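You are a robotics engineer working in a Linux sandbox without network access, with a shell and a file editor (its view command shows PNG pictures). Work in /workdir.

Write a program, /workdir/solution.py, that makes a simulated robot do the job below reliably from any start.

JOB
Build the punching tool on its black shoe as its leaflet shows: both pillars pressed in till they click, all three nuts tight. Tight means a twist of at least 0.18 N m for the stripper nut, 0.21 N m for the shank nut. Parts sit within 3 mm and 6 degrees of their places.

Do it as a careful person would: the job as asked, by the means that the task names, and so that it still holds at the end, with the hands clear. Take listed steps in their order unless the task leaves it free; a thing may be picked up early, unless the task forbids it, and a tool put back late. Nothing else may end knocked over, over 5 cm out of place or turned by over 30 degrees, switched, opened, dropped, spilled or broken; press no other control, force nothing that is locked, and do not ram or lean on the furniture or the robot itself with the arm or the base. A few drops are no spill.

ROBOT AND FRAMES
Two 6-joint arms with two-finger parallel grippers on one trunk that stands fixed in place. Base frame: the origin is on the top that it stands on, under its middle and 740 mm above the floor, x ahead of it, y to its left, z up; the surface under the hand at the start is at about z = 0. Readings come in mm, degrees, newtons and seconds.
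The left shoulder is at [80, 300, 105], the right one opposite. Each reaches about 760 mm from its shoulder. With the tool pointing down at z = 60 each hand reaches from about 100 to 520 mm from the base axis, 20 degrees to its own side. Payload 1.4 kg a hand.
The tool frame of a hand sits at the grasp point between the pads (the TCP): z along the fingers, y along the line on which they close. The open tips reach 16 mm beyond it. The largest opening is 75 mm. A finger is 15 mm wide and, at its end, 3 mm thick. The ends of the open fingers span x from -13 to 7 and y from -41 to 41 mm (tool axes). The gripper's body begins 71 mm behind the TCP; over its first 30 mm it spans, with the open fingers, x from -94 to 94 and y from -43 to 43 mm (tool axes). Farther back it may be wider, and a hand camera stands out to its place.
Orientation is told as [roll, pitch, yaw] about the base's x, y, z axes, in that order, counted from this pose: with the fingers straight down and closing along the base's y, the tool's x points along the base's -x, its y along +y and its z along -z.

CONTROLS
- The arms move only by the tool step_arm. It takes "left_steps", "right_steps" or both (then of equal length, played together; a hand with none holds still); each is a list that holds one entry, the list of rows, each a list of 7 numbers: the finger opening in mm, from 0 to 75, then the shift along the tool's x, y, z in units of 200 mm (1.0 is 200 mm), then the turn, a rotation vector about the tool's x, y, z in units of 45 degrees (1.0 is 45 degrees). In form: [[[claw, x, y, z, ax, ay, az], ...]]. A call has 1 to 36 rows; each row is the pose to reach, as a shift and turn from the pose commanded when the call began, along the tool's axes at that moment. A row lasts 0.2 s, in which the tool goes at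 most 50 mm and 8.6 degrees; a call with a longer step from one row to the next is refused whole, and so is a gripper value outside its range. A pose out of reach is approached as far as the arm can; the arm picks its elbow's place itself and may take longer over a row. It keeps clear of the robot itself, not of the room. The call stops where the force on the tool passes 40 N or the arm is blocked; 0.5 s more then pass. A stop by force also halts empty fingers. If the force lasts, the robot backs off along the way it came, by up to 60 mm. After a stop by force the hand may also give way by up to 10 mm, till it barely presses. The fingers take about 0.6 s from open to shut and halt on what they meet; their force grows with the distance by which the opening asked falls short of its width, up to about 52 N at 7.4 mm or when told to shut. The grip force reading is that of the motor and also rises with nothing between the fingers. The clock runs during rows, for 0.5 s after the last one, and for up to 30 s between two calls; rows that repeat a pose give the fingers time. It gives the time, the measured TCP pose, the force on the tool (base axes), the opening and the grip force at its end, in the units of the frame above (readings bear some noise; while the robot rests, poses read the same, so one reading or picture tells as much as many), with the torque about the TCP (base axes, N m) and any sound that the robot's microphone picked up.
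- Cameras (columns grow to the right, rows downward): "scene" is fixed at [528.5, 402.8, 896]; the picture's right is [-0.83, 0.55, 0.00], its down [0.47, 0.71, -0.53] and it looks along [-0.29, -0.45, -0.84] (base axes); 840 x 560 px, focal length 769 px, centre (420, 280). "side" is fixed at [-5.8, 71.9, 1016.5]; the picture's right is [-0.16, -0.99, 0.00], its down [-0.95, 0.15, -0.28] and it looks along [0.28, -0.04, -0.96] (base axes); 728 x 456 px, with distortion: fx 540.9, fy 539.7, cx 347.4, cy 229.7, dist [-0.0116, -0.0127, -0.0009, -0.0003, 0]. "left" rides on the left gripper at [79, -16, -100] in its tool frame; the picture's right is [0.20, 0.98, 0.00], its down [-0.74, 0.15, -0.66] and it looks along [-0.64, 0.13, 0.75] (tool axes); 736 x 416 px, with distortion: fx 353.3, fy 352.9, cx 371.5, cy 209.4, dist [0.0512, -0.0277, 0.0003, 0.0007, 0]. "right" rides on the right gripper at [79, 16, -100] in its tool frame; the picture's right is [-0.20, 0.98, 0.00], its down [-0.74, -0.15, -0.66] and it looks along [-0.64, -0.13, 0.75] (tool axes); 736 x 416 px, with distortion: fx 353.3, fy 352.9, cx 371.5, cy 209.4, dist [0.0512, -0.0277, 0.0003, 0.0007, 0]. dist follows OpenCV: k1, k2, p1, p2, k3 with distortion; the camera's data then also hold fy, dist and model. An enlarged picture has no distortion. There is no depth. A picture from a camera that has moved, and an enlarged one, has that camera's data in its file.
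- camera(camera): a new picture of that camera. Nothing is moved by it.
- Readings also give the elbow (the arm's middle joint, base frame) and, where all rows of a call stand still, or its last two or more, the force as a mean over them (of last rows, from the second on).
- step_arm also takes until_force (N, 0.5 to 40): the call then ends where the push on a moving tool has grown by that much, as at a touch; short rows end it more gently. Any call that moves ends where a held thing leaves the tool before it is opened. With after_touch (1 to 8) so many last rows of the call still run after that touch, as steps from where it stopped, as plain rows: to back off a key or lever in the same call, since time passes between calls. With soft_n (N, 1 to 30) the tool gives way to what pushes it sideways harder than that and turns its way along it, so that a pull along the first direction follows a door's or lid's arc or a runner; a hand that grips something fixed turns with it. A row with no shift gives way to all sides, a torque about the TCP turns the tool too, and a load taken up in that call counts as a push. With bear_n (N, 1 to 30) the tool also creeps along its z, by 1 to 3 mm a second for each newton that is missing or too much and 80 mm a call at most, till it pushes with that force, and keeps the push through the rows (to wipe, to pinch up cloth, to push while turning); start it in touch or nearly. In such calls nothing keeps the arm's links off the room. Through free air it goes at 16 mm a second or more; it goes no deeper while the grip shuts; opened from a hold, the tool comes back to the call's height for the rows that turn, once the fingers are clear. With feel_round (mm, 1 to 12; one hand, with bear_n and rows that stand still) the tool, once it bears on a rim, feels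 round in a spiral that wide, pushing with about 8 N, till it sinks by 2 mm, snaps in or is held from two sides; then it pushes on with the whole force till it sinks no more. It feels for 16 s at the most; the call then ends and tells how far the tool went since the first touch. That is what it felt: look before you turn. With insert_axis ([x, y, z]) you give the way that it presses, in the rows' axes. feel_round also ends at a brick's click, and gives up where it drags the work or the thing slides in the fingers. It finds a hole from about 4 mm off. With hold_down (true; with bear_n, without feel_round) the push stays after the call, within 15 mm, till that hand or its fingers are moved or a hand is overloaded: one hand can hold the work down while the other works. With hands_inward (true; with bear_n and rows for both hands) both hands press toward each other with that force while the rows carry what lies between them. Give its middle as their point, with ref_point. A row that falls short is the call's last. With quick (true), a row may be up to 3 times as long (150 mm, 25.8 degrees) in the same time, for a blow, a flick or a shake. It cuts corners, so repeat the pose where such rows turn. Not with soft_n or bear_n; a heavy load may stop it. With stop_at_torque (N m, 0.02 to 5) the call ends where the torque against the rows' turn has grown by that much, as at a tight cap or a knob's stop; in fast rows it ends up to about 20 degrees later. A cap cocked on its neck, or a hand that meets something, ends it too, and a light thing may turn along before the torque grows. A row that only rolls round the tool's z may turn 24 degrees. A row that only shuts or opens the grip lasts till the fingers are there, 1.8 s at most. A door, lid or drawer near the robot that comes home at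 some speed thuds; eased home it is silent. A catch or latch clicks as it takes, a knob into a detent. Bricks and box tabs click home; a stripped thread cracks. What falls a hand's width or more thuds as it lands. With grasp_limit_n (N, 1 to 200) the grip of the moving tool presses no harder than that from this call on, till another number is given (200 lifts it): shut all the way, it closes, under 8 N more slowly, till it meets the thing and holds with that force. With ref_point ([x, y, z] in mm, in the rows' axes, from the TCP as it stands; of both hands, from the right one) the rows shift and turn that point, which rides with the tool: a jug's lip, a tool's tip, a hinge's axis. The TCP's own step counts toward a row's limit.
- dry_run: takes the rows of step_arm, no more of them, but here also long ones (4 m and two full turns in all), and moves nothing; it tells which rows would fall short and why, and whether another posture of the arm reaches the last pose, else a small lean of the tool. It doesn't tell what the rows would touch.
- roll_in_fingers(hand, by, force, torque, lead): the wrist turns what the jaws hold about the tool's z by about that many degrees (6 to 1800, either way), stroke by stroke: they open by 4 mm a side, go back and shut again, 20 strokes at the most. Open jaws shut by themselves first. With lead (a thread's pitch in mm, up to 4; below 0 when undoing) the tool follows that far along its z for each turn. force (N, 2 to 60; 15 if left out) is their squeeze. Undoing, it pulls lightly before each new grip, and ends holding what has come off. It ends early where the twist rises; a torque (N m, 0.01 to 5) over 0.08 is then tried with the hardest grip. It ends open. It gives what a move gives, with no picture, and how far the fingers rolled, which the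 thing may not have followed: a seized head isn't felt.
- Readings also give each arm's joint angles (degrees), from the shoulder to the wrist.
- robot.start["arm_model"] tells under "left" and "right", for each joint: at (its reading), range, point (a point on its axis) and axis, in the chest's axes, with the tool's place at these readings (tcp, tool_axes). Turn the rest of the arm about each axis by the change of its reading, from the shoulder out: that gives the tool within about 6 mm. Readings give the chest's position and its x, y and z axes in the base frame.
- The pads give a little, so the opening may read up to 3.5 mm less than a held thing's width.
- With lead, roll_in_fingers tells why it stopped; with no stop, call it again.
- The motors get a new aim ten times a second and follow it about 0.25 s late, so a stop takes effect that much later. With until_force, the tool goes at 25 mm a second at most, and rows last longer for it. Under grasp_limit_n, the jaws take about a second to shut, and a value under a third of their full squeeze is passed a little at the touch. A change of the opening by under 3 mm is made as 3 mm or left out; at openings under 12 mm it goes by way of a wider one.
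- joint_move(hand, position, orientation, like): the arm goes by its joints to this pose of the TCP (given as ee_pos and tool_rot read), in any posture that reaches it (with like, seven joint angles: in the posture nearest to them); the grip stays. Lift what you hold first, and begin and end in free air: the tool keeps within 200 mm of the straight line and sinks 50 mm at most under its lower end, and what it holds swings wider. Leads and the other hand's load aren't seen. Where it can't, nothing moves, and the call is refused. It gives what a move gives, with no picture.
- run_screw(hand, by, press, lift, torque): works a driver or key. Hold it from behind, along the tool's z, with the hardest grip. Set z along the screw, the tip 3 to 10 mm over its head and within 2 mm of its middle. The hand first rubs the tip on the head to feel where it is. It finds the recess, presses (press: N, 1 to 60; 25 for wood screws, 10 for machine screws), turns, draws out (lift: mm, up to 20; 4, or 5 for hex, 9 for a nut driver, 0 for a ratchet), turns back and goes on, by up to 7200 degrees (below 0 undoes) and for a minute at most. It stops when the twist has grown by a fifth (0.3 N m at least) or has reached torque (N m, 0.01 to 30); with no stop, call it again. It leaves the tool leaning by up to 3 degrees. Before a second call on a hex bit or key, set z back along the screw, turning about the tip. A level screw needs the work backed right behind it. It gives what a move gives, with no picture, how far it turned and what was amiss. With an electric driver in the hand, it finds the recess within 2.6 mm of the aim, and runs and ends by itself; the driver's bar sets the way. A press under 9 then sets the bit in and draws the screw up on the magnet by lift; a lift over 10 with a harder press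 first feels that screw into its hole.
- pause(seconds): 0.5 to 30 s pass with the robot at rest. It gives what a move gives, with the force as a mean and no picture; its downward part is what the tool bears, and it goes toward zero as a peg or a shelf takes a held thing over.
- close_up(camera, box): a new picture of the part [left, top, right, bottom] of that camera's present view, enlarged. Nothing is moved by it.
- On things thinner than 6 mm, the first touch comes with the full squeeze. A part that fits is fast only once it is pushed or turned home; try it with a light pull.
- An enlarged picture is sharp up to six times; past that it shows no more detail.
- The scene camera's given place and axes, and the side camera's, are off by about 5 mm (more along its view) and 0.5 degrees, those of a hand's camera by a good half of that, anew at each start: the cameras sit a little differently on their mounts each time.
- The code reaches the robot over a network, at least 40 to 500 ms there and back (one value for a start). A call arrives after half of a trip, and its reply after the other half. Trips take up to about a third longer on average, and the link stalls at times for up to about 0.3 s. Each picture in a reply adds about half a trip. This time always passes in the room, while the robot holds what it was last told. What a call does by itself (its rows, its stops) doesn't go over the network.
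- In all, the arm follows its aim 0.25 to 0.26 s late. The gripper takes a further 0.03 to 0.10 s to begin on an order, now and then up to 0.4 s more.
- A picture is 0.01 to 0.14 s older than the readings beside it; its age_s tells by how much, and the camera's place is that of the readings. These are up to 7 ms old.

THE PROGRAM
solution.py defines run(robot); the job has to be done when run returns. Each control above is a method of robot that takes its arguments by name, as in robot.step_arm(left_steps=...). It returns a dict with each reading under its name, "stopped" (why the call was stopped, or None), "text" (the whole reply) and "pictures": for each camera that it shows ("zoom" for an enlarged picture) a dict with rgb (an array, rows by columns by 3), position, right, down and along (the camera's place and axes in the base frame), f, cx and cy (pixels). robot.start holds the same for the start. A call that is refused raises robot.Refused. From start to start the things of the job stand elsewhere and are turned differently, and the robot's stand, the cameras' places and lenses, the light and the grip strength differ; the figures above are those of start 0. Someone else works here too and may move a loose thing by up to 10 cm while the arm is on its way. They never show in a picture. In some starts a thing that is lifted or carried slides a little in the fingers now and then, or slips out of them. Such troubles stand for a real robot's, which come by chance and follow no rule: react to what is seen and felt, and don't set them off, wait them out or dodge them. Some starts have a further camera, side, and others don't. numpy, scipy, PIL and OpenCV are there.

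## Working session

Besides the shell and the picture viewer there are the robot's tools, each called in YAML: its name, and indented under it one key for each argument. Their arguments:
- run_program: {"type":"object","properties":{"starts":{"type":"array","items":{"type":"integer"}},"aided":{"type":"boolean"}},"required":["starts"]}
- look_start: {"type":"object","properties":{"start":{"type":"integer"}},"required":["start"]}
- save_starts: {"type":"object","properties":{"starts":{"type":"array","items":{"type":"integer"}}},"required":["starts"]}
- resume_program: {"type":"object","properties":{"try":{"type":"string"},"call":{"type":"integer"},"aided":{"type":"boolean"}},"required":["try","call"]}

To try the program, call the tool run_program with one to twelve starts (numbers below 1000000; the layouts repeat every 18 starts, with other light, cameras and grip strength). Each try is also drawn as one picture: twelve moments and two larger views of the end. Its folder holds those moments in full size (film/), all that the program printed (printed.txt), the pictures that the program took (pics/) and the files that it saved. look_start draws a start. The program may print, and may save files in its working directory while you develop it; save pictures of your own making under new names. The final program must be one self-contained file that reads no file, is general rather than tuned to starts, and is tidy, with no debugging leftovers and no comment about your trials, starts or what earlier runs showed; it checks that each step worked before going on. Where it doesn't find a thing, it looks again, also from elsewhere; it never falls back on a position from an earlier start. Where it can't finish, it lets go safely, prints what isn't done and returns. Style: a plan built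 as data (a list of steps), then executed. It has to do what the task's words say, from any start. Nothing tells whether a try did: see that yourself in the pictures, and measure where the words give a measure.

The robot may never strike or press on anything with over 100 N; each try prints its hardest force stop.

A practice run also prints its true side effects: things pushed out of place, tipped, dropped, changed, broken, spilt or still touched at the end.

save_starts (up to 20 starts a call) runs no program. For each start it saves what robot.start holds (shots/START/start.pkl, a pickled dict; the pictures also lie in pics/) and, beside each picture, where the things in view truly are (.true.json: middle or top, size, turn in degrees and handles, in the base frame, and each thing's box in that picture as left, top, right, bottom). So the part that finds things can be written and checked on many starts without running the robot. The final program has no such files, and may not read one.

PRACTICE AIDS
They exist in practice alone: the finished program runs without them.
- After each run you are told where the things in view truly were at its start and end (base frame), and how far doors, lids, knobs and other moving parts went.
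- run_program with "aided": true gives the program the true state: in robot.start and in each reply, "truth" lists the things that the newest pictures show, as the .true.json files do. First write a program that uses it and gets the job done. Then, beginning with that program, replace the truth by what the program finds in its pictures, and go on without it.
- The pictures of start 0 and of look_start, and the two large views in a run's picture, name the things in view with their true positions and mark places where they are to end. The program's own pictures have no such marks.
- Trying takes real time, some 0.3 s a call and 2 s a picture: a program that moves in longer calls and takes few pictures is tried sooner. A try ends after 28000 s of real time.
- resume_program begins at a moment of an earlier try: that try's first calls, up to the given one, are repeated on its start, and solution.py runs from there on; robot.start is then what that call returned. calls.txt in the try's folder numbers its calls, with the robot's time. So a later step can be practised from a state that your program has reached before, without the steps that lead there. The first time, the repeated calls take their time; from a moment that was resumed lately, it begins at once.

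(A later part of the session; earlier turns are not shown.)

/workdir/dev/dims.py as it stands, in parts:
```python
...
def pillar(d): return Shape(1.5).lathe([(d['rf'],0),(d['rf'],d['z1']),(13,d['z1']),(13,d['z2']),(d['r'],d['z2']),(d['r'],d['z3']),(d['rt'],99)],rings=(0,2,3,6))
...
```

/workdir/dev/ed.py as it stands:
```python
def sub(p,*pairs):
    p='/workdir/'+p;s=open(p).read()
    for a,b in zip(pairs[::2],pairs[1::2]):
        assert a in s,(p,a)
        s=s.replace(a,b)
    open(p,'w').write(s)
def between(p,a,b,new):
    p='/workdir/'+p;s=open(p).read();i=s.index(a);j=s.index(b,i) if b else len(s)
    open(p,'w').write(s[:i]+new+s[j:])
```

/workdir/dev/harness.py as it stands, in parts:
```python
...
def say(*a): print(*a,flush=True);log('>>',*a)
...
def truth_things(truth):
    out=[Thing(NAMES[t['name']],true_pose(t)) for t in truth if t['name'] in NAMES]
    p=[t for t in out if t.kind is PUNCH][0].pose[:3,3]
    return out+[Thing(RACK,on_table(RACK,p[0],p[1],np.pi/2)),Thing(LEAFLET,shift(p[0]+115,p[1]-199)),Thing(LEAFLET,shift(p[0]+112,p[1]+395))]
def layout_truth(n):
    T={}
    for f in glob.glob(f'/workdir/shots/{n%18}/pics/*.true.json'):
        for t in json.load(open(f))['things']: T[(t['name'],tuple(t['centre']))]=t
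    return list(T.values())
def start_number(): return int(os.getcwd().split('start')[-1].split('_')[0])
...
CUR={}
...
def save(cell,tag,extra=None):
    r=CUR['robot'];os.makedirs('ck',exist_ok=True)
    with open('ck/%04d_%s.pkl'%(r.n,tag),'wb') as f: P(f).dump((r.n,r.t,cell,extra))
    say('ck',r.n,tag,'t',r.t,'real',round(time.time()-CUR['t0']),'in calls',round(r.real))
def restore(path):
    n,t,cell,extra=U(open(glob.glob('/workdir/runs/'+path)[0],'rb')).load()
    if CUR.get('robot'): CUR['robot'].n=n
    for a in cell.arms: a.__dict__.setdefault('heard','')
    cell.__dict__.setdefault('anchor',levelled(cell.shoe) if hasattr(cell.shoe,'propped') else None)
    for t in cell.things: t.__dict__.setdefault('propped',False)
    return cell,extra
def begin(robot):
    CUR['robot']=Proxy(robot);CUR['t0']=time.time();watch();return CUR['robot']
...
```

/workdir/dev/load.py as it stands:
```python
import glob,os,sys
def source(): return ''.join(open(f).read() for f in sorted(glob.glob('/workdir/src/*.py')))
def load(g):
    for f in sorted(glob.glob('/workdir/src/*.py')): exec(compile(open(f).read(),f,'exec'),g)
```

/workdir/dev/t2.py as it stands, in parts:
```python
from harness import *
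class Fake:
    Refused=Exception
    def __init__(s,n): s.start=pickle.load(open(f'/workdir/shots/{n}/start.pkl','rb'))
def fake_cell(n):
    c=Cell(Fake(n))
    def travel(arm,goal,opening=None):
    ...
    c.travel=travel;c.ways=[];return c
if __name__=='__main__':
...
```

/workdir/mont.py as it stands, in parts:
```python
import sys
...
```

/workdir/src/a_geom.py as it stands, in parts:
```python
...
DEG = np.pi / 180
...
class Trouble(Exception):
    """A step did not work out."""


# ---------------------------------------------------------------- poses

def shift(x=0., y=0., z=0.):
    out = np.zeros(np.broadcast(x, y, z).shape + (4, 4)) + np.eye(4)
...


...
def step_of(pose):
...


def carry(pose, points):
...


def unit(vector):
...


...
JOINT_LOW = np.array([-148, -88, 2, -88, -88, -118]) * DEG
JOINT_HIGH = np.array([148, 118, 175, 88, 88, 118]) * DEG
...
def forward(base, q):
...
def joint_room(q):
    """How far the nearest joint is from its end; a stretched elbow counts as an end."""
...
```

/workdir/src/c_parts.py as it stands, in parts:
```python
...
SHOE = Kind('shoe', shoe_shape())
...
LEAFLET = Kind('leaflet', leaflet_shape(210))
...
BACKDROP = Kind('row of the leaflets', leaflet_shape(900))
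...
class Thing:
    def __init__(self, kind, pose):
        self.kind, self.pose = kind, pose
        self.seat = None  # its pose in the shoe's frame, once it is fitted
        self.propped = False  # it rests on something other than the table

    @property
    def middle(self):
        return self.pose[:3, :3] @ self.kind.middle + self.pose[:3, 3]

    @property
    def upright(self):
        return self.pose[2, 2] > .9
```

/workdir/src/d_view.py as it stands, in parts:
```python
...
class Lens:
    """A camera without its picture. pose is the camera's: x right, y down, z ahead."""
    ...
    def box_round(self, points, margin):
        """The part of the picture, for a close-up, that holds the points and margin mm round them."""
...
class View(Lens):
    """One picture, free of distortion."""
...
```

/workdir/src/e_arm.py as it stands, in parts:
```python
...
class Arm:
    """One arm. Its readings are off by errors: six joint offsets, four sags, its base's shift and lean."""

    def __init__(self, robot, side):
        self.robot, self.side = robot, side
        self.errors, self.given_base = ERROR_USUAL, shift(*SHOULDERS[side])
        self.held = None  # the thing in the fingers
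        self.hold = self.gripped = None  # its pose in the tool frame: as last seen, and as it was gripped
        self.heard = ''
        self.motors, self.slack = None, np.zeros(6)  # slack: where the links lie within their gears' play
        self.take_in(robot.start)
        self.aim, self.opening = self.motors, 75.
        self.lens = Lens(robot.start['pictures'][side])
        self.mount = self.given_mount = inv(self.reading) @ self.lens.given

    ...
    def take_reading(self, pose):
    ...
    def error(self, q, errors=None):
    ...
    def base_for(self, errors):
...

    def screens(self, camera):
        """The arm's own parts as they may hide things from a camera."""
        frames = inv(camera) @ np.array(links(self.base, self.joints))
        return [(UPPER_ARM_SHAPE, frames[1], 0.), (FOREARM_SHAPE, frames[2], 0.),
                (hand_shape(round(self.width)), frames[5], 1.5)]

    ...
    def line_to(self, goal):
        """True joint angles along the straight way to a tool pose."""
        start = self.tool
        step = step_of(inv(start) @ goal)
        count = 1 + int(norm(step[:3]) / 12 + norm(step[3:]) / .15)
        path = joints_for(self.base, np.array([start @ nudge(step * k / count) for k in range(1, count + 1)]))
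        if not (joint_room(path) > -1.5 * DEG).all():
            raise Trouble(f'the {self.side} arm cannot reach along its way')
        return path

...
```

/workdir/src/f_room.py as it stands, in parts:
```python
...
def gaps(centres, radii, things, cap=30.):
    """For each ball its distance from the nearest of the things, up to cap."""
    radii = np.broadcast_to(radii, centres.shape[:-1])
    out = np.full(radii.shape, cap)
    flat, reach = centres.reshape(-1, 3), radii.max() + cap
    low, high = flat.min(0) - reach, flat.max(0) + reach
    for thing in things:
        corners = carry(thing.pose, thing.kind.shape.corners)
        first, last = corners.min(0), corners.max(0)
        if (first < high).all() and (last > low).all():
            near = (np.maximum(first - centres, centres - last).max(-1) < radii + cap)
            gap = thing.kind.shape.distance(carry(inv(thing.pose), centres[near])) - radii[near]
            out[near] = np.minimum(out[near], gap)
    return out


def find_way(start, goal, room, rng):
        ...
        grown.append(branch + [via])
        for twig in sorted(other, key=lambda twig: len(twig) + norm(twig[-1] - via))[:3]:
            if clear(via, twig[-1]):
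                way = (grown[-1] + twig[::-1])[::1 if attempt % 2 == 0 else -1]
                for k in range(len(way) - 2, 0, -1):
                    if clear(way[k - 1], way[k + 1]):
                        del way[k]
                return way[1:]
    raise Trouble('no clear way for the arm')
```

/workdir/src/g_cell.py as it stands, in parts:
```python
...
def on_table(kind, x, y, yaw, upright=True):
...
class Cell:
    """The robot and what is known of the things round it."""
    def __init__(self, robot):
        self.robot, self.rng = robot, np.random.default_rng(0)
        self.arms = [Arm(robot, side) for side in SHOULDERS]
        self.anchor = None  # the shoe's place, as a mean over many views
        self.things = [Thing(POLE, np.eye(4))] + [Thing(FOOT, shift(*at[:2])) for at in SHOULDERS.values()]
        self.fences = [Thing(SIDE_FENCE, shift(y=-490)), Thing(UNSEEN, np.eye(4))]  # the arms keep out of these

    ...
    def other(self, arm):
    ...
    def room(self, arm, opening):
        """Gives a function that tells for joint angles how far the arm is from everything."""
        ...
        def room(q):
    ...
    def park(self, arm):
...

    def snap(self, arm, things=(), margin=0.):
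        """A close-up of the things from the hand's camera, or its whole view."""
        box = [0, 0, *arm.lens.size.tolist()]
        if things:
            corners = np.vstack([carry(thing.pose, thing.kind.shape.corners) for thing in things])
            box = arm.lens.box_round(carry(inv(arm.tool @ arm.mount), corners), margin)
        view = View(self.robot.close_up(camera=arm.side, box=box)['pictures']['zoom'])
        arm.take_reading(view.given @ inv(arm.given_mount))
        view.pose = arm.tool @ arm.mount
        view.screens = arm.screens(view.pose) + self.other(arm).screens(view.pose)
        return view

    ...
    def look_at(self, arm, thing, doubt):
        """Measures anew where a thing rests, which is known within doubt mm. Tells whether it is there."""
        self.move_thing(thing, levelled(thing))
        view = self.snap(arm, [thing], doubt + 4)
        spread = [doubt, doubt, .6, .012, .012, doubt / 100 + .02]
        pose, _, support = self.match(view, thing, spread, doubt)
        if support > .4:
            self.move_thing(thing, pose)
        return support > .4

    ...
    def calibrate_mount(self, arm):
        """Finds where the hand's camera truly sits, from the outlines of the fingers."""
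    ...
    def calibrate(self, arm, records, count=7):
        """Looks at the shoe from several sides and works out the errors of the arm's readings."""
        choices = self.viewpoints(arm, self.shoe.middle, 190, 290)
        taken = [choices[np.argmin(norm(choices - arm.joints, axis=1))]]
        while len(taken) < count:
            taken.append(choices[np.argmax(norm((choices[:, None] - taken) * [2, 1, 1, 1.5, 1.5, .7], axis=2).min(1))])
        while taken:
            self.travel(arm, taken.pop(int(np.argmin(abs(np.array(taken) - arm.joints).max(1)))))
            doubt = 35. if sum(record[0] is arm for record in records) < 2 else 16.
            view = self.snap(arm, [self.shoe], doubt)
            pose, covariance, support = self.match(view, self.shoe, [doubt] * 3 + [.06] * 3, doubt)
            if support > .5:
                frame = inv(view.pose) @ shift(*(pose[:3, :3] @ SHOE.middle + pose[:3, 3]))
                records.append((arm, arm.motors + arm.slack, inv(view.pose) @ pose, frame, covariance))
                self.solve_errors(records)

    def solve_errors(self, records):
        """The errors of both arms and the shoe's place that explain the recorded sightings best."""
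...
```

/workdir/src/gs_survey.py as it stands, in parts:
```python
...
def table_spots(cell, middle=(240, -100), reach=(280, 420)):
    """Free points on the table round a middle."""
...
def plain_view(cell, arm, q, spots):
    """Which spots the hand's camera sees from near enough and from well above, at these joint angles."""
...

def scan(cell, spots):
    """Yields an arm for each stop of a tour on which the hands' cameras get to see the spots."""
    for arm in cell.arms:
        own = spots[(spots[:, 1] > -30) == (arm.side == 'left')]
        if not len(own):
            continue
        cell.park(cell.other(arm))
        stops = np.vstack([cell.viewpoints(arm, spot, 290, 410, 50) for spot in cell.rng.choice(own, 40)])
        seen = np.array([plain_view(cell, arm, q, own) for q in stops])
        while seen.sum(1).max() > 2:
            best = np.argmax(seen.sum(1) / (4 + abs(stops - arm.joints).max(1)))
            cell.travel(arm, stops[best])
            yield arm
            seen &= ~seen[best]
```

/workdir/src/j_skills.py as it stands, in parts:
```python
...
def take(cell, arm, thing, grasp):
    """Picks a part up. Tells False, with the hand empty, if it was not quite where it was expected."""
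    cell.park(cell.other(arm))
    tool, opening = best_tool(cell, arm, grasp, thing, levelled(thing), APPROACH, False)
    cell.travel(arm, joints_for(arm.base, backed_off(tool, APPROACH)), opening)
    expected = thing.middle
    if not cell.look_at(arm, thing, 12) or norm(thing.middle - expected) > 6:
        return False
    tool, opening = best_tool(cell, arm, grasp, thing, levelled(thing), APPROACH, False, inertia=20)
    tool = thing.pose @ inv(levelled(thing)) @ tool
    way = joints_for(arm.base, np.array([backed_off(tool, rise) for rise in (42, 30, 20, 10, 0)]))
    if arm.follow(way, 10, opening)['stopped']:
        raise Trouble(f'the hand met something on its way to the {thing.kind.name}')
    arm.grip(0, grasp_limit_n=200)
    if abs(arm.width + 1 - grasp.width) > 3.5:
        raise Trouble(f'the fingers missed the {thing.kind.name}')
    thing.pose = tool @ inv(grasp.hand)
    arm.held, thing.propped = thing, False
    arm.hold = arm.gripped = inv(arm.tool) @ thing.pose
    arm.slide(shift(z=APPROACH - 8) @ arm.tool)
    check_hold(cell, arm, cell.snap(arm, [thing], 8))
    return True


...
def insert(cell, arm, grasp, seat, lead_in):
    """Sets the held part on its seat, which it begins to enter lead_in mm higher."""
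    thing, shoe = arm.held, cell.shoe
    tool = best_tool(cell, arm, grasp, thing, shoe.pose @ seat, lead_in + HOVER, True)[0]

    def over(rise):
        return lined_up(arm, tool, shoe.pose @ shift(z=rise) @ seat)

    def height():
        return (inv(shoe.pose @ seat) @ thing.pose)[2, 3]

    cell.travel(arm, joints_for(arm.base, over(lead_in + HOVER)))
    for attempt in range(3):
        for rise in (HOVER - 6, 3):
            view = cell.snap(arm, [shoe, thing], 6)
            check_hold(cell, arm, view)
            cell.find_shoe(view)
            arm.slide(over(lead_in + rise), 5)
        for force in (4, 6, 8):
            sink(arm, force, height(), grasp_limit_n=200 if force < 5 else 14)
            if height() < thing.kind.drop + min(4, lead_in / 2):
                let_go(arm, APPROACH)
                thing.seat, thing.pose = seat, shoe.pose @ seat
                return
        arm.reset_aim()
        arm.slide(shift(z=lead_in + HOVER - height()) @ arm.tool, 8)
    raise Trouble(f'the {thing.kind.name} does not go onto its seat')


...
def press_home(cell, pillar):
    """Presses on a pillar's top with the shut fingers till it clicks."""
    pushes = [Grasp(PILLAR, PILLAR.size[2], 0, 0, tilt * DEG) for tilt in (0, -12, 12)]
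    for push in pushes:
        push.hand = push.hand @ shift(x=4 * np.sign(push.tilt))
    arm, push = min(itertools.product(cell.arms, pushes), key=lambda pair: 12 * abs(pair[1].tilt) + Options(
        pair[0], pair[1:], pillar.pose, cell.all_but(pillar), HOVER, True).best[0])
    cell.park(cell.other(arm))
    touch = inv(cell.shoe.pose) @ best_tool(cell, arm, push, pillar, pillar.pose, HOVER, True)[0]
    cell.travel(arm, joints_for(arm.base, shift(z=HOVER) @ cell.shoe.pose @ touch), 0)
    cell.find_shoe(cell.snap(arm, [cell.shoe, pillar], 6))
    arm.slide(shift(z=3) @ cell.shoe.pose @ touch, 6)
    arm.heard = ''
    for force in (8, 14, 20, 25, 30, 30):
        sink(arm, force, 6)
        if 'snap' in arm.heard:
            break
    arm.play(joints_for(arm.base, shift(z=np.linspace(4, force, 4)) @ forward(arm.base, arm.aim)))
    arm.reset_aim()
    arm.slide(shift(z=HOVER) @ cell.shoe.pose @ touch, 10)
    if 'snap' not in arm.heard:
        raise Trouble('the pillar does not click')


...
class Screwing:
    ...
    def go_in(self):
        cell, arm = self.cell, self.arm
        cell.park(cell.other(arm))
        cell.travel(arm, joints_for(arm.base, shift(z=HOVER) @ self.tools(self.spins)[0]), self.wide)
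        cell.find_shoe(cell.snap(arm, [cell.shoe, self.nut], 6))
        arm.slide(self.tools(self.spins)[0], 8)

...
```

```bash
cd /workdir && python - <<'E'
import sys;sys.path.insert(0,'dev')
from ed import *
between('src/gs_survey.py','def scan(',None,'''def lookouts(cell, arm, spots):
    """Joint angles, well clear of everything, at which the hand's camera looks down among the spots."""
    q = cell.rng.uniform(JOINT_LOW + 8 * DEG, JOINT_HIGH - 8 * DEG, (40000, 6))
    q[:, 0] = q[:, 0] * .4 + (-25 if arm.side == 'left' else 25) * DEG
    cameras = forward(arm.base, q) @ arm.mount
    eyes, sights = cameras[:, :3, 3], cameras[:, :3, :3] @ unit(np.array([0, -.25, 1]))
    keep = (eyes[:, 2] > 230) & (eyes[:, 2] < 420) & (sights[:, 2] < -.75) & (joint_room(q) > 8 * DEG)
    aims = eyes[keep] - sights[keep] * eyes[keep, 2:] / sights[keep, 2:]
    q = q[keep][norm(aims[:, None] - spots, axis=2).min(1) < 60][:500]
    return q[cell.room(arm, arm.width)(q) > 25]


def scan(cell, spots):
    """Yields an arm at each stop of a tour on which the hands' cameras get to see the spots."""
    for arm in cell.arms:
        own = spots[(spots[:, 1] > -30) == (arm.side == 'left')]
        if not len(own):
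            continue
        cell.park(cell.other(arm))
        stops = lookouts(cell, arm, own)
        seen = np.array([plain_view(cell, arm, q, own) for q in stops])
        while seen.sum(1).max() > 2:
            best = np.argmax(seen.sum(1) / (3 + abs(stops - arm.joints).max(1)))
            try:
                cell.travel(arm, stops[best])
            except NoWay:
                seen[best] = False
                continue
            yield arm
            seen &= ~seen[best]
''')
sub('src/a_geom.py','''    """A step did not work out."""
''','''    """A step did not work out."""


class NoWay(Trouble):
    """A move was not begun, since it is out of reach or blocked."""
''')
sub('src/f_room.py',"raise Trouble('no clear way","raise NoWay('no clear way")
sub('src/e_arm.py',"raise Trouble(f'the {self.side} arm cannot reach","raise NoWay(f'the {self.side} arm cannot reach")
E
cd dev && python t2.py | cut -c1-900
```

```text
0 553 [('l', 87), ('l', 66), ('l', 31), ('l', 22), ('l', 13), ('l', 7), ('l', 17), ('l', 3), ('r', 64), ('r', 51), ('r', 43), ('r', 30), ('r', 19), ('r', 17), ('r', 13), ('r', 8), ('r', 5), ('r', 3), ('r', 4)] [1, 1, 1, 1, 1, 1, 1, 3, 1, 2, 1, 1, 1, 1, 1, 1, 1, 1, 2, 1, 1, 1] 0.6436538696289062 [[-40, -520], [-40, -492], [-40, -464], [-40, -436], [-40, -408], [-40, -380], [-40, -352], [-40, -324], [-40, -296], [-40, -268], [-40, -240], [-40, -100], [-40, -72], [-12, -520], [-12, -492], [-12, -464], [-12, -436], [-12, -408], [-12, -380], [-12, -352], [-12, -324], [-12, -296], [-12, -268], [-12, -240], [16, -520], [16, -492], [16, -464], [16, -436], [44, -520], [44, -492], [44, -464], [44, -436], [72, -520], [72, -492], [72, -464], [72, -436], [72, 180], [100, -520], [100, -492], [100, -464], [128, -352], [128, -324], [128, -296], [128, 292], [128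, 320], [156, 264], [156, 292], [268, -492]
1 460 [('l', 81), ('l', 47), ('l', 30), ('l', 11), ('l', 13), ('l', 5), ('l', 3), ('r', 64), ('r', 39), ('r', 33), ('r', 25), ('r', 23), ('r', 11), ('r', 8), ('r', 4), ('r', 4), ('r', 3)] [1, 1, 1, 1, 1, 1, 2, 3, 3, 1, 1, 1, 1, 1, 1, 1, 1, 1, 1, 1] 0.4898803234100342 [[-40, -520], [-40, -492], [-40, -464], [-40, -436], [-40, -408], [-40, -380], [-40, -352], [-40, -324], [-40, -296], [-40, -100], [-40, -72], [-12, -520], [-12, -492], [-12, -464], [-12, -436], [-12, -408], [-12, -380], [-12, -352], [-12, -324], [16, -520], [16, -492], [16, -464], [16, -436], [44, -520], [44, -492], [44, -464], [44, -436], [44, -184], [44, -156], [72, -520], [72, -492], [72, -464], [72, -436], [72, 180], [100, -520], [100, -492], [100, -464], [100, -436], [128, -520], [128, -492], [128, -464], [128, -436], [128, -408], [128, -324], [128, -296], [128, 292], [128, 320], [156, -520], [156, -492], [156, -464], 
5 553 [('l', 87), ('l', 66), ('l', 31), ('l', 22), ('l', 13), ('l', 7), ('l', 17), ('l', 3), ('r', 76), ('r', 59), ('r', 28), ('r', 26), ('r', 21), ('r', 13), ('r', 13), ('r', 9), ('r', 5), ('r', 3), ('r', 3)] [1, 1, 1, 1, 1, 1, 1, 3, 1, 2, 1, 1, 1, 1, 1, 1, 1, 1, 3, 1, 1, 1] 0.6280937194824219 [[-40, -520], [-40, -492], [-40, -464], [-40, -436], [-40, -408], [-40, -380], [-40, -352], [-40, -324], [-40, -296], [-40, -268], [-40, -240], [-40, -100], [-40, -72], [-12, -520], [-12, -492], [-12, -464], [-12, -436], [-12, -408], [-12, -380], [-12, -352], [-12, -324], [-12, -296], [-12, -268], [-12, -240], [16, -520], [16, -492], [16, -464], [16, -436], [44, -520], [44, -492], [44, -464], [44, -436], [72, -520], [72, -492], [72, -464], [72, -436], [72, 180], [100, -520], [100, -492], [100, -464], [128, -520], [128, -492], [128, -324], [128, -296], [128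, 292], [128, 320], [156, 264], [156, 292]
10 553 [('l', 88), ('l', 65), ('l', 31), ('l', 22), ('l', 13), ('l', 7), ('l', 17), ('l', 3), ('r', 64), ('r', 51), ('r', 43), ('r', 30), ('r', 20), ('r', 17), ('r', 13), ('r', 8), ('r', 5), ('r', 3), ('r', 4)] [1, 1, 1, 1, 1, 1, 1, 3, 1, 2, 1, 1, 1, 1, 1, 1, 1, 1, 2, 1, 1, 1] 0.5853767395019531 [[-40, -520], [-40, -492], [-40, -464], [-40, -436], [-40, -408], [-40, -380], [-40, -352], [-40, -324], [-40, -296], [-40, -268], [-40, -240], [-40, -100], [-40, -72], [-12, -520], [-12, -492], [-12, -464], [-12, -436], [-12, -408], [-12, -380], [-12, -352], [-12, -324], [-12, -296], [-12, -268], [-12, -240], [16, -520], [16, -492], [16, -464], [16, -436], [44, -520], [44, -492], [44, -464], [44, -436], [72, -520], [72, -492], [72, -464], [72, -436], [72, 180], [100, -520], [100, -492], [100, -464], [128, -352], [128, -324], [128, -296], [128, 292], [128, 320], [156, 264], [156, 292], [268, -492
```

```bash
cd /workdir && python - <<'E'
import sys;sys.path.insert(0,'dev')
from ed import *
between('src/g_cell.py','    def snap(','    def screens(','''    def snap(self, camera, points=None, margin=0.):
        """A close-up of the points, or the whole view, from an arm's camera or from a fixed one."""
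        box = [0, 0, *camera.lens.size.tolist()]
        if points is not None:
            box = camera.lens.box_round(carry(inv(camera.eye), points), margin)
        view = View(self.robot.close_up(camera=camera.name, box=box)['pictures']['zoom'])
        camera.locate(view)
        view.screens = [screen for arm in self.arms for screen in arm.screens(view.pose)]
        return view

''')
sub('src/e_arm.py','''    def screens(self, camera):''','''    @property
    def eye(self):
        return self.tool @ self.mount

    def locate(self, view):
        """Gives a new picture of the hand's camera its true pose."""
        self.take_reading(view.given @ inv(self.given_mount))
        view.pose = self.eye

    def screens(self, camera):''','self.robot, self.side = robot, side','self.robot, self.name = robot, name','def __init__(self, robot, side):','def __init__(self, robot, name):','SHOULDERS[side]','SHOULDERS[name]',"['pictures'][side]","['pictures'][name]")
open('src/d_view.py','a').write('''

class FixedCamera:
    def __init__(self, robot, name):
        self.name, self.lens = name, Lens(robot.start['pictures'][name])
        self.eye = self.lens.given

    def locate(self, view):
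        view.pose = self.eye @ inv(self.lens.given) @ view.given
''')
sub('src/g_cell.py','''        self.anchor = None''','''        self.cameras = [FixedCamera(robot, name) for name in ('side', 'scene') if name in robot.start['pictures']]
        self.anchor = None''','Arm(robot, side) for side in','Arm(robot, name) for name in','self.snap(arm, [thing], doubt + 4)','self.snap(arm, thing.corners, doubt + 4)','self.snap(arm, [self.shoe], doubt)','self.snap(arm, self.shoe.corners, doubt)')
sub('src/c_parts.py','''    @property
    def upright''','''    @property
    def corners(self):
        return carry(self.pose, self.kind.shape.corners)

    @property
    def upright''')
sub('src/f_room.py','corners = carry(thing.pose, thing.kind.shape.corners)','corners = thing.corners')
sub('src/j_skills.py','snap(arm, [thing], 8)','snap(arm, thing.corners, 8)','snap(arm, [shoe, thing], 6)','snap(arm, np.vstack([shoe.corners, thing.corners]), 6)','snap(arm, [cell.shoe, pillar], 6)','snap(arm, np.vstack([cell.shoe.corners, pillar.corners]), 6)','snap(arm, [cell.shoe, self.nut], 6)','snap(arm, np.vstack([cell.shoe.corners, self.nut.corners]), 6)')
E
sed -i 's/self\.side/self.name/g; s/arm\.side/arm.name/g' src/*.py dev/xp.py; sed -i 's/a\.side/a.name/g' dev/xp.py dev/t2.py; grep -n "side" src/*.py | grep -v "outside\|inside" | cut -c1-140
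python - <<'E'
import json
j=json.load(open(sorted(__import__('glob').glob('/workdir/runs/023_start0/pics/*zoom*.json'))[0]));print(j)
E
cat > solution.py <<'E'
import sys;sys.path.insert(0,'/workdir/dev')
from xp import *
def run(robot):
    robot=begin(robot);c=Cell(robot);CUR['mute']=True
    truth=truth_things(layout_truth(start_number()))
    D={'fixed':[],'scan':[],'tiles':[]}
    def keep(v): v.answers={};v.rgb=np.rint(np.exp(v.image)-14).astype('uint8');v=copy.copy(v);v.image=None;v.screens=[(s.corners,s.cones,s.hulls,p,m) for s,p,m in v.screens];return v.__dict__
    sup=[c.calibrate_mount(a) for a in c.arms]
    for a in c.arms:c.park(a)
    for cam in c.cameras:
        D['fixed'].append((cam.name,keep(c.snap(cam))))
        for x,y in itertools.product((110,380),(-370,-90,190)):
            D['tiles'].append((cam.name,keep(c.snap(cam,np.array([(x+i*135,y+j*140,15.) for i in(-1,1) for j in(-1,1)]),15))))
    shoe=[t for t in truth if t.kind is SHOE][0];leaf=[t for t in truth if t.kind is LEAFLET][0];S=shoe.pose.copy()
    c.things+=[shoe,leaf];c.fences.append(Thing(BACKDROP,leaf.pose))
    shoe.pose=shift(7,-7)@shoe.pose
    rec=[]
    for a in c.arms: c.calibrate(a,rec,7);c.park(a)
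    t0=robot.t;n=0
    for a in scan(c,table_spots(c)):
        D['scan'].append((a.name,keep(c.snap(a))));n+=1
    say(len(rec),'shoe err',(step_of(inv(S)@c.shoe.pose)*[1,1,1,57.3,57.3,57.3])[[0,1,5]],np.round(sup,2),'views',n,'t',t0,robot.t,'real',round(time.time()-CUR['t0']),time.strftime('%X'))
    pickle.dump(D,open('data.pkl','wb'));save(c,'scan',rec)
E
cd dev && python t2.py | cut -c1-100
```

```text
src/c_parts.py:63:    lying: (height of the axis at the foot, its slope) for a round part on its side.
src/f_room.py:14:def hand_balls(side, opening):
src/f_room.py:22:    eye = 16 if side == 'right' else -16
src/g_cell.py:31:        self.cameras = [FixedCamera(robot, name) for name in ('side', 'scene') if name in robot.start['pictures']]
src/g_cell.py:167:        """Looks at the shoe from several sides and works out the errors of the arm's readings."""
{'position': [399.8, -98.0, 230.4], 'right': [-0.5516, -0.8337, 0.0231], 'down': [-0.6001, 0.4159, 0.6833], 'along': [-0.5793, 0.3631, -0.7298], 'f': 601.3, 'cx': 377.3, 'cy': 351.9, 'age_s': 0.034}
0 553 [('l', 87), ('l', 66), ('l', 31), ('l', 22), ('l', 13), ('l', 7), ('l', 17), ('l', 3), ('r', 6
1 460 [('l', 81), ('l', 47), ('l', 30), ('l', 11), ('l', 13), ('l', 5), ('l', 3), ('r', 64), ('r', 3
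5 553 [('l', 87), ('l', 66), ('l', 31), ('l', 22), ('l', 13), ('l', 7), ('l', 17), ('l', 3), ('r', 7
10 553 [('l', 88), ('l', 65), ('l', 31), ('l', 22), ('l', 13), ('l', 7), ('l', 17), ('l', 3), ('r', 
```

```bash
cd /workdir && python - <<'E'
import sys;sys.path.insert(0,'dev')
from ed import *
sub('src/d_view.py',"view.pose = self.eye @ inv(self.lens.given) @ view.given","view.pose = self.eye")
E
```

```text
(no output)
```

run_program:
  starts: [19,21,27,32]

```text
start 19: the program ran to its end; ended at 116 s after 81 calls; force stops 0; side effects: none; picture: runs/024_start19/film.png
truly, at the start (base frame, mm): die shoe middle [295.0, -7.0, 28.0], turned -164.0 degrees; die spring middle [159.0, 119.0, 22.0], turned 37.0 degrees; die spring middle [143.0, 15.0, 22.0], turned 134.0 degrees; round die middle [382.0, 171.0, 11.0], turned 156.0 degrees; stripper bar middle [-10.0, -200.0, 5.0], turned 168.0 degrees; punch plate middle [262.0, -430.0, 13.0], turned -9.0 degrees; round punch middle [300.0, 145.0, 37.0], turned -90.0 degrees; guide pillar middle [343.0, 178.0, 11.0], turned 162.0 degrees; stripper nut middle [334.0, -258.0, 7.0], turned 46.0 degrees; guide pillar middle [136.0, -80.0, 11.0], turned -148.0 degrees; stripper nut middle [185.0, -158.0, 7.0], turned 145.0 degrees; shank nut middle [289.0, -159.0, 15.0], turned -136.0 degrees; round stone middle [284.0, 322.0, 10.0], turned -90.0 degrees; hexagon stone middle [286.0, 378.0, 9.0], turned -76.0 degrees; small round stone middle [232.0, 350.0, 9.0], turned -90.0 degrees; hexagon stone middle [178.0, 320.0, 9.0], turned -50.0 degrees
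truly, at the end (base frame, mm): die shoe middle [295.0, -7.0, 28.0], turned -164.0 degrees; die spring middle [159.0, 119.0, 22.0], turned 37.0 degrees; die spring middle [143.0, 15.0, 22.0], turned 134.0 degrees; round die middle [382.0, 171.0, 11.0], turned 156.0 degrees; stripper bar middle [-10.0, -200.0, 5.0], turned 168.0 degrees; punch plate middle [262.0, -430.0, 13.0], turned -9.0 degrees; round punch middle [300.0, 145.0, 37.0], turned -90.0 degrees; guide pillar middle [343.0, 178.0, 11.0], turned 162.0 degrees; stripper nut middle [334.0, -258.0, 7.0], turned 46.0 degrees; guide pillar middle [136.0, -80.0, 11.0], turned -148.0 degrees; stripper nut middle [185.0, -158.0, 7.0], turned 145.0 degrees; shank nut middle [289.0, -159.0, 15.0], turned -136.0 degrees; small round stone middle [232.0, 350.0, 9.0], turned -90.0 degrees; hexagon stone middle [178.0, 320.0, 9.0], turned -50.0 degrees; hexagon stone middle [286.0, 378.0, 9.0], turned -76.0 degrees; round stone middle [284.0, 322.0, 10.0], turned -90.0 degrees
13 shoe err [4.08 0.07 0.65] [0.9  0.87] views 16 t 69.6 115.8 real 102 21:57:23
ck 81 scan t 115.8 real 102 in calls 85

start 21: the program ran to its end; ended at 160 s after 83 calls; force stops 0; side effects: none; picture: runs/024_start21/film.png
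truly, at the start (base frame, mm): die shoe middle [340.0, -41.0, 28.0], turned -169.0 degrees; die spring middle [172.0, 180.0, 22.0], turned -67.0 degrees; die spring middle [298.0, 172.0, 22.0], turned -22.0 degrees; round die middle [100.0, -64.0, 11.0], turned -31.0 degrees; stripper bar middle [143.0, -235.0, 5.0], turned 84.0 degrees; punch plate middle [170.0, -396.0, 13.0], turned -88.0 degrees; round punch middle [350.0, 95.0, 37.0], turned -90.0 degrees; guide pillar middle [360.0, 185.0, 11.0], turned 159.0 degrees; stripper nut middle [130.0, -123.0, 7.0], turned -70.0 degrees; guide pillar middle [153.0, -28.0, 11.0], turned -5.0 degrees; stripper nut middle [211.0, -89.0, 7.0], turned 55.0 degrees; shank nut middle [322.0, -143.0, 15.0], turned 3.0 degrees; round stone middle [334.0, 272.0, 10.0], turned -90.0 degrees; hexagon stone middle [336.0, 328.0, 9.0], turned -76.0 degrees; small round stone middle [282.0, 300.0, 9.0], turned -90.0 degrees; square stone middle [230.0, 330.0, 9.0], turned -70.0 degrees
truly, at the end (base frame, mm): die shoe middle [340.0, -41.0, 28.0], turned -169.0 degrees; die spring middle [172.0, 180.0, 22.0], turned -67.0 degrees; die spring middle [298.0, 172.0, 22.0], turned -22.0 degrees; round die middle [100.0, -64.0, 11.0], turned -31.0 degrees; stripper bar middle [143.0, -235.0, 5.0], turned 84.0 degrees; punch plate middle [170.0, -396.0, 13.0], turned -88.0 degrees; round punch middle [350.0, 95.0, 37.0], turned -90.0 degrees; guide pillar middle [360.0, 185.0, 11.0], turned 159.0 degrees; stripper nut middle [130.0, -123.0, 7.0], turned -70.0 degrees; guide pillar middle [153.0, -28.0, 11.0], turned -5.0 degrees; stripper nut middle [211.0, -89.0, 7.0], turned 55.0 degrees; shank nut middle [322.0, -143.0, 15.0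], turned 3.0 degrees; square stone middle [230.0, 330.0, 9.0], turned -70.0 degrees; hexagon stone middle [228.0, 270.0, 9.0], turned -50.0 degrees; small round stone middle [282.0, 300.0, 9.0], turned -90.0 degrees; hexagon stone middle [336.0, 328.0, 9.0], turned -76.0 degrees
14 shoe err [-11.68  -2.51   1.12] [0.85 0.87] views 17 t 96.3 159.7 real 125 21:57:46
ck 83 scan t 159.7 real 125 in calls 105

start 27: the program ran to its end; ended at 136 s after 87 calls; force stops 0; side effects: none; picture: runs/024_start27/film.png
truly, at the start (base frame, mm): die shoe middle [200.0, -8.0, 28.0], turned 87.0 degrees; die spring middle [347.0, -41.0, 22.0], turned 172.0 degrees; die spring middle [437.0, 158.0, 22.0], turned 15.0 degrees; round die middle [449.0, 264.0, 11.0], turned 133.0 degrees; stripper bar middle [338.0, -186.0, 5.0], turned 154.0 degrees; punch plate middle [190.0, -195.0, 13.0], turned 20.0 degrees; round punch middle [350.0, 145.0, 37.0], turned -90.0 degrees; guide pillar middle [169.0, 151.0, 11.0], turned -138.0 degrees; stripper nut middle [290.0, -77.0, 7.0], turned -13.0 degrees; guide pillar middle [358.0, 260.0, 11.0], turned 34.0 degrees; stripper nut middle [220.0, -284.0, 7.0], turned 62.0 degrees; shank nut middle [262.0, -439.0, 15.0], turned -95.0 degrees; round stone middle [334.0, 322.0, 10.0], turned -90.0 degrees; hexagon stone middle [336.0, 378.0, 9.0], turned -76.0 degrees; small round stone middle [282.0, 350.0, 9.0], turned -90.0 degrees; hexagon stone middle [228.0, 320.0, 9.0], turned -50.0 degrees
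truly, at the end (base frame, mm): die shoe middle [200.0, -8.0, 28.0], turned 87.0 degrees; die spring middle [347.0, -41.0, 22.0], turned 172.0 degrees; die spring middle [437.0, 158.0, 22.0], turned 15.0 degrees; round die middle [449.0, 264.0, 11.0], turned 133.0 degrees; stripper bar middle [338.0, -186.0, 5.0], turned 154.0 degrees; punch plate middle [190.0, -195.0, 13.0], turned 20.0 degrees; round punch middle [350.0, 145.0, 37.0], turned -90.0 degrees; guide pillar middle [169.0, 151.0, 11.0], turned -138.0 degrees; stripper nut middle [290.0, -77.0, 7.0], turned -13.0 degrees; guide pillar middle [358.0, 260.0, 11.0], turned 34.0 degrees; stripper nut middle [220.0, -284.0, 7.0], turned 62.0 degrees; shank nut middle [262.0, -439.0, 15.0], turned -95.0 degrees; square stone middle [230.0, 380.0, 9.0], turned -70.0 degrees; hexagon stone middle [228.0, 320.0, 9.0], turned -50.0 degrees; small round stone middle [282.0, 350.0, 9.0], turned -90.0 degrees; round stone middle [334.0, 322.0, 10.0], turned -90.0 degrees
14 shoe err [ 2.31  4.05 -0.08] [0.9  0.91] views 19 t 80.6 135.7 real 113 21:57:34
ck 87 scan t 135.7 real 113 in calls 95

start 32: the program ran to its end; ended at 128 s after 83 calls; force stops 0; side effects: none; picture: runs/024_start32/film.png
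truly, at the start (base frame, mm): die shoe middle [330.0, -50.0, 28.0], turned -90.0 degrees; die spring middle [469.0, 74.0, 22.0], turned 147.0 degrees; die spring middle [120.0, -108.0, 22.0], turned -10.0 degrees; round die middle [153.0, -46.0, 11.0], turned -81.0 degrees; stripper bar middle [221.0, -17.0, 5.0], turned 15.0 degrees; punch plate middle [377.0, -231.0, 13.0], turned -94.0 degrees; round punch middle [400.0, 145.0, 37.0], turned -90.0 degrees; guide pillar middle [150.0, 6.0, 20.0], turned 91.0 degrees; stripper nut middle [407.0, 19.0, 7.0], turned 133.0 degrees; guide pillar middle [166.0, 184.0, 11.0], turned 67.0 degrees; stripper nut middle [311.0, -337.0, 7.0], turned -179.0 degrees; shank nut middle [260.0, -198.0, 15.0], turned 44.0 degrees; round stone middle [384.0, 322.0, 10.0], turned -90.0 degrees; hexagon stone middle [386.0, 378.0, 9.0], turned -76.0 degrees; small round stone middle [332.0, 350.0, 9.0], turned -90.0 degrees; hexagon stone middle [278.0, 320.0, 9.0], turned -50.0 degrees
truly, at the end (base frame, mm): die shoe middle [330.0, -50.0, 28.0], turned -90.0 degrees; die spring middle [469.0, 74.0, 22.0], turned 147.0 degrees; die spring middle [120.0, -108.0, 22.0], turned -10.0 degrees; round die middle [153.0, -46.0, 11.0], turned -81.0 degrees; stripper bar middle [221.0, -17.0, 5.0], turned 15.0 degrees; punch plate middle [377.0, -231.0, 13.0], turned -94.0 degrees; round punch middle [400.0, 145.0, 37.0], turned -90.0 degrees; guide pillar middle [150.0, 6.0, 20.0], turned 91.0 degrees; stripper nut middle [407.0, 19.0, 7.0], turned 133.0 degrees; guide pillar middle [166.0, 184.0, 11.0], turned 67.0 degrees; stripper nut middle [311.0, -337.0, 7.0], turned -179.0 degrees; shank nut middle [260.0, -198.0, 15.0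], turned 44.0 degrees; hexagon stone middle [278.0, 320.0, 9.0], turned -50.0 degrees; small round stone middle [332.0, 350.0, 9.0], turned -90.0 degrees; round stone middle [384.0, 322.0, 10.0], turned -90.0 degrees; hexagon stone middle [386.0, 378.0, 9.0], turned -76.0 degrees
14 shoe err [-0.56  0.05  0.01] [0.93 0.9 ] views 17 t 74.5 127.5 real 107 21:57:27
ck 83 scan t 127.5 real 107 in calls 88
```

```bash
cd /workdir/dev && cat > t3.py <<'E'
from harness import *
for n in sys.argv[1:]:
    c,rec=restore(f'024_start{n}/ck/*.pkl')
    print(n,[(np.degrees(a.errors[:10]).round(2).tolist(),a.errors[10:13].round(1).tolist(),np.degrees(a.errors[13:]).round(2).tolist()) for a in c.arms])
    m=c.solve_errors(rec);print(np.round(m[:33],1));print(np.round(m[33:].reshape(-1,6),1).T);print(c.shoe.pose[:2,3])
E
python t3.py 21 19; grep -h "^[0-9]* close_up" ../runs/024_start21/log.txt | head -20 | cut -c1-100; head -c 1500 ../runs/024_start21/calls.txt
```

```text
21 [([1.09, 0.36, -0.53, 0.4, 0.85, 1.23, -0.0, 0.04, 0.37, 0.32], [6.3, 2.4, 1.5], [0.64, -0.42]), ([0.85, 0.93, -0.48, -4.35, 0.55, 3.02, -0.01, 0.03, 0.24, 0.41], [-6.3, -2.4, 1.8], [-0.47, -1.03])]
[ 1.6  0.5 -0.8  0.2  0.4  0.6 -0.1 -0.2  0.4  0.6  1.6  0.6  0.8  1.1 -0.7  1.2  1.3 -0.7 -2.2  0.3  1.5 -0.2 -0.4 -0.3  1.1 -1.6 -0.6  0.9 -0.8 -1.7  0.  -0.   0. ]
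[[ 0.4 -0.1  0.2 -0.1  0.1  0.5 -1.1  0.2 -1.7  1.  -0.4  1.5  0.2 -1.4]
 [ 0.3 -0.  -0.6 -0.9 -0.3  0.4  0.4 -0.8  0.8  0.2  0.1 -0.5 -0.9  1.2]
 [ 0.1 -0.5 -0.2  0.1 -0.4  0.8  0.2  0.7  0.1  0.3  0.3 -1.1  0.1 -0.2]
 [ 0.3 -0.   0.1 -0.3 -0.1  1.   0.4  0.9 -0.2 -0.1 -0.6  0.  -0.3 -0.9]
 [-0.1 -0.5  0.1  0.1  0.1  0.5 -0.1  0.6  0.2  0.5 -0.3  0.2 -1.2  0.2]
 [-0.1 -0.5  1.2  0.4 -1.  -0.2  0.1 -0.3  0.3 -0.  -0.4 -0.4  0.9  0.1]]
[351.   -36.31]
19 [([0.64, 0.42, -0.15, 2.16, 1.13, -0.71, -0.0, 0.06, 0.43, 0.26], [4.2, 1.7, 0.8], [0.69, -0.74]), ([0.67, 0.07, -0.71, 0.0, 0.81, -3.15, -0.02, 0.04, 0.37, 0.3], [-4.1, -1.7, 1.9], [-0.83, -0.27])]
[ 0.9  0.6 -0.2  1.1  0.6 -0.4 -0.1  0.1  0.6  0.3  1.   0.4  0.4  1.2 -1.2  1.   0.1 -1.   0.   0.4 -1.6 -0.4 -0.2  0.4  0.5 -1.  -0.4  1.  -1.4 -0.4 -0.  -0.  -0. ]
[[ 0.8  0.1 -0.1 -0.1  1.3 -1.  -0.2 -0.7 -0.4  1.3  0.4 -1.5 -0.7]
 [ 2.   0.1  0.4  1.2 -1.  -0.8 -0.4 -1.1 -1.5 -1.   0.8  1.7  1.6]
 [-0.1  0.2 -0.4  1.4 -0.2 -0.3 -0.5  0.4 -0.4 -0.7 -0.5  0.7  0.2]
 [ 0.1  0.1 -0.3  0.3  0.9 -0.4  0.4  0.7 -0.5  0.4 -0.4 -0.7 -1.4]
 [ 0.3 -0.1 -0.2  0.5  0.1 -0.8  0.   0.4  0.1 -0.3  0.4 -0.1 -0.6]
 [ 0.2  0.6 -0.4  0.1  0.1 -0.7 -0.   0.1 -0.5 -0.   0.4 -0.1  0.3]]
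[291.06  -8.22]
1 close_up {'camera': 'left', 'box': [0, 0, 736, 416]}
2 close_up {'camera': 'right', 'box': [0, 0, 736, 416]}
5 close_up {'camera': 'side', 'box': [0, 0, 728, 456]}
6 close_up {'camera': 'side', 'box': [283, 260, 597, 456]}
7 close_up {'camera': 'side', 'box': [136, 194, 481, 411]}
8 close_up {'camera': 'side', 'box': [32, 127, 347, 325]}
9 close_up {'camera': 'side', 'box': [345, 160, 675, 366]}
10 close_up {'camera': 'side', 'box': [234, 96, 535, 284]}
11 close_up {'camera': 'side', 'box': [132, 37, 408, 210]}
12 close_up {'camera': 'scene', 'box': [0, 0, 840, 560]}
13 close_up {'camera': 'scene', 'box': [440, 176, 779, 402]}
14 close_up {'camera': 'scene', 'box': [258, 258, 675, 536]}
15 close_up {'camera': 'scene', 'box': [109, 323, 465, 560]}
16 close_up {'camera': 'scene', 'box': [348, 97, 621, 279]}
17 close_up {'camera': 'scene', 'box': [182, 163, 509, 382]}
18 close_up {'camera': 'scene', 'box': [0, 243, 401, 510]}
20 close_up {'camera': 'left', 'box': [128, 0, 620, 278]}
22 close_up {'camera': 'left', 'box': [92, 0, 582, 277]}
24 close_up {'camera': 'left', 'box': [175, 0, 544, 209]}
26 close_up {'camera': 'left', 'box': [126, 0, 586, 260]}
1 0.2 s close_up
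2 0.8 s close_up
3 3.4 s step_arm
4 5.6 s step_arm
5 6.0 s close_up
6 6.5 s close_up
7 7.0 s close_up
8 7.6 s close_up
9 8.1 s close_up
10 8.7 s close_up
11 9.2 s close_up
12 9.7 s close_up
13 10.2 s close_up
14 10.8 s close_up
15 11.3 s close_up
16 11.9 s close_up
17 12.4 s close_up
18 12.9 s close_up
19 16.1 s step_arm
20 16.4 s close_up
21 21.0 s step_arm
22 21.3 s close_up
23 24.7 s step_arm
24 25.0 s close_up
25 28.2 s step_arm
26 28.5 s close_up
27 30.9 s step_arm
28 31.2 s close_up
29 38.7 s step_arm
30 39.0 s close_up
31 42.5 s step_arm
32 42.8 s close_up
33 50.9 s step_arm
34 54.2 s step_arm
35 54.5 s close_up
36 58.3 s step_arm
37 58.6 s close_up
38 64.8 s step_arm
39 65.1 s close_up
40 68.8 s step_arm
41 69.2 s close_up
42 73.7 s step_arm
43 74.0 s close_up
44 83.5 s step_arm
45 83.8 s close_up
46 88.1 s step_arm
47 88.4 s close_up
48 96.3 s step_arm
49 100.3 s step_arm
50 100.6 s close_up
51 102.7 s step_arm
52 103.0 s close_up
53 105.0 s step_arm
54 105.3 s close_up
55 107.3 s step_arm
56 107.7 s close_up
57 111.5 s step_arm
58 111.9 s close_up
59 115.0 s step_arm
60 115.4 s close_up
61 117.2 s step_arm
62 117.5 s close_up
63 120.2 s step_arm
64 120.6 s close_up
65 125.0 s step_arm
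66 127.8 s step_arm
67 128.2 s close_up
68 131.1 s step_arm
69 131.4 s close_up
70 133.4 s step_arm
71 133.8 s close_up
72 136.6 s step_arm
73 137.0 s close_up
74 143.0 s step_arm
75 143.3 s close_up
76 146.6 s step_arm
77 146.9 s close_up
78 149.3 s step_arm
79 149.7 
```

```bash
cd /workdir/dev && cat > t3.py <<'E'
from harness import *
def solve(c,rec,S,spread,shoe_sd):
    def misses(x):
        shoe=on_table(SHOE,*x[30:])
        out=[(x[:30]-np.tile(ERROR_USUAL,2))/np.tile(spread,2),(x[30:]-start[30:])/shoe_sd]
        for arm,motors,seen,frame,cov in rec:
            e=x[:15] if arm is c.arms[0] else x[15:30]
            camera=forward(arm.base_for(e),motors+arm.error(motors,e))@arm.mount
            miss=step_of(inv(frame)@inv(camera)@shoe@inv(seen)@frame)
            out.append(np.linalg.solve(np.linalg.cholesky(cov+np.diag([.3,.3,.3,8e-6,8e-6,8e-6])),miss))
        return np.concatenate(out)
    start=np.r_[ERROR_USUAL,ERROR_USUAL,S[:2,3],np.arctan2(S[1,0],S[0,0])]
    x=least_squares(misses,start,loss='soft_l1',f_scale=2.,x_scale='jac').x;m=misses(x)
    print('  chi2 prior %.1f data %.1f'%((m[:33]**2).sum(),(m[33:]**2).sum()),'shoe',(x[30:]-start[30:])*[1,1,57.3])
    for e in(x[:15],x[15:30]):print('    ',np.degrees(e[:10]),e[10:13],np.degrees(e[13:]))
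if __name__=='__main__':
  for n in sys.argv[1:]:
    c,rec=restore(f'024_start{n}/ck/*.pkl');S=[t for t in truth_things(layout_truth(int(n))) if t.kind is SHOE][0].pose
    print(n)
    sp=ERROR_SPREAD.copy();solve(c,rec,S,sp,[.4,.4,.005])
    sp[:3]=2*DEG;sp[10:13]=.3;sp[13:]=.05*DEG;solve(c,rec,S,sp,[15,15,.1])
E
python t3.py 21 19 27 32; python - <<'E'
import pickle
for n in (0,1,3,9):
    s=pickle.load(open(f'/workdir/shots/{n}/start.pkl','rb'))
    m=s['arm_model'];print(n,[(k,m[k]['joints'][0]['point'],m[k]['joints'][0]['axis']) if 'joints' in m[k] else m[k].keys() for k in('left','right')],s.get('chest position'))
E
```

```text
21
  chi2 prior 48.3 data 28.6 shoe [0.06 0.   0.17]
     [ 0.15  0.32 -0.51  0.41  0.85  1.24 -0.    0.04  0.37  0.33] [1.08 2.3  1.5 ] [ 0.64 -0.43]
     [ 0.04  0.87 -0.49 -4.33  0.54  3.17 -0.01  0.03  0.24  0.43] [-20.93  -2.77   1.75] [-0.55 -1.04]
  chi2 prior 14.7 data 89.4 shoe [14.53 10.61  2.32]
     [ 2.77  0.55 -0.71  0.53  0.67  1.94 -0.01  0.05  0.35  0.31] [ 0.01 -0.02  0.06] [ 0.03 -0.03]
     [ 1.43  0.46 -0.78 -4.03  0.77  2.19 -0.01  0.02  0.22  0.18] [-0.01  0.01  0.08] [-0.03 -0.06]
19
  chi2 prior 20.5 data 39.1 shoe [-0.04 -0.04  0.21]
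     [ 0.38  0.42 -0.12  2.12  1.11 -0.53 -0.    0.06  0.42  0.26] [9.48 3.91 0.85] [ 0.64 -0.71]
     [ 0.32  0.09 -0.74  0.01  0.81 -3.07 -0.02  0.04  0.37  0.29] [-2.14  0.8   1.99] [-0.87 -0.26]
  chi2 prior 11.1 data 82.8 shoe [0.15 2.83 1.42]
     [ 2.09  0.5  -0.11  2.07  0.8   0.2  -0.01  0.06  0.39  0.18] [ 0.01 -0.01  0.04] [ 0.03 -0.06]
     [ 0.88  0.91 -1.28  0.25  1.04 -3.82 -0.04  0.04  0.29  0.31] [-0.01  0.01  0.02] [-0.02 -0.02]
27
  chi2 prior 18.1 data 20.7 shoe [-0.05  0.05 -0.04]
     [-0.06  0.31 -0.57  0.57 -1.4   1.64 -0.01  0.05  0.56  0.25] [ 0.28 -1.26  0.52] [ 0.29 -0.4 ]
     [-0.96  0.44 -0.74  2.09 -2.58 -0.73  0.02  0.04  0.39  0.32] [ 6.54 -3.6  -0.94] [-0.74 -0.59]
  chi2 prior 12.3 data 49.3 shoe [-0.45  1.24 -0.41]
     [-0.11  0.53 -0.96  0.8  -1.56  2.04 -0.    0.07  0.58  0.25] [-0.    0.01 -0.  ] [ 0.02 -0.03]
     [-2.09  1.13 -0.89  1.92 -2.33 -1.61  0.01  0.06  0.49  0.36] [ 0.   -0.01 -0.07] [-0.04 -0.04]
32
  chi2 prior 9.7 data 24.3 shoe [ 0.    0.01 -0.01]
     [ 0.2   0.34 -0.67  0.53  0.61  3.57 -0.    0.04  0.42  0.31] [ 0.38 -0.06  1.25] [ 0.59 -0.39]
     [-0.15  0.46 -0.43  0.36  0.31  0.71  0.    0.05  0.31  0.27] [-0.45 -0.8   0.89] [-0.44 -0.5 ]
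  chi2 prior 8.6 data 52.5 shoe [1.64 0.15 0.03]
     [ 0.43  0.95 -1.25  0.81  0.43  3.93 -0.02  0.05  0.45  0.25] [-0.   -0.09  0.04] [ 0.03 -0.04]
     [-0.4   0.57 -0.77  0.62  0.46  0.26 -0.01  0.05  0.27  0.18] [-0.    0.09  0.04] [-0.04 -0.04]
0 [dict_keys(['at', 'range', 'point', 'axis', 'slides', 'tcp', 'tool_axes']), dict_keys(['at', 'range', 'point', 'axis', 'slides', 'tcp', 'tool_axes'])] [0.0, 0.1, 105.0]
1 [dict_keys(['at', 'range', 'point', 'axis', 'slides', 'tcp', 'tool_axes']), dict_keys(['at', 'range', 'point', 'axis', 'slides', 'tcp', 'tool_axes'])] [0.0, 0.1, 105.1]
3 [dict_keys(['at', 'range', 'point', 'axis', 'slides', 'tcp', 'tool_axes']), dict_keys(['at', 'range', 'point', 'axis', 'slides', 'tcp', 'tool_axes'])] [0.1, -0.1, 105.1]
9 [dict_keys(['at', 'range', 'point', 'axis', 'slides', 'tcp', 'tool_axes']), dict_keys(['at', 'range', 'point', 'axis', 'slides', 'tcp', 'tool_axes'])] [0.0, -0.1, 105.1]
```

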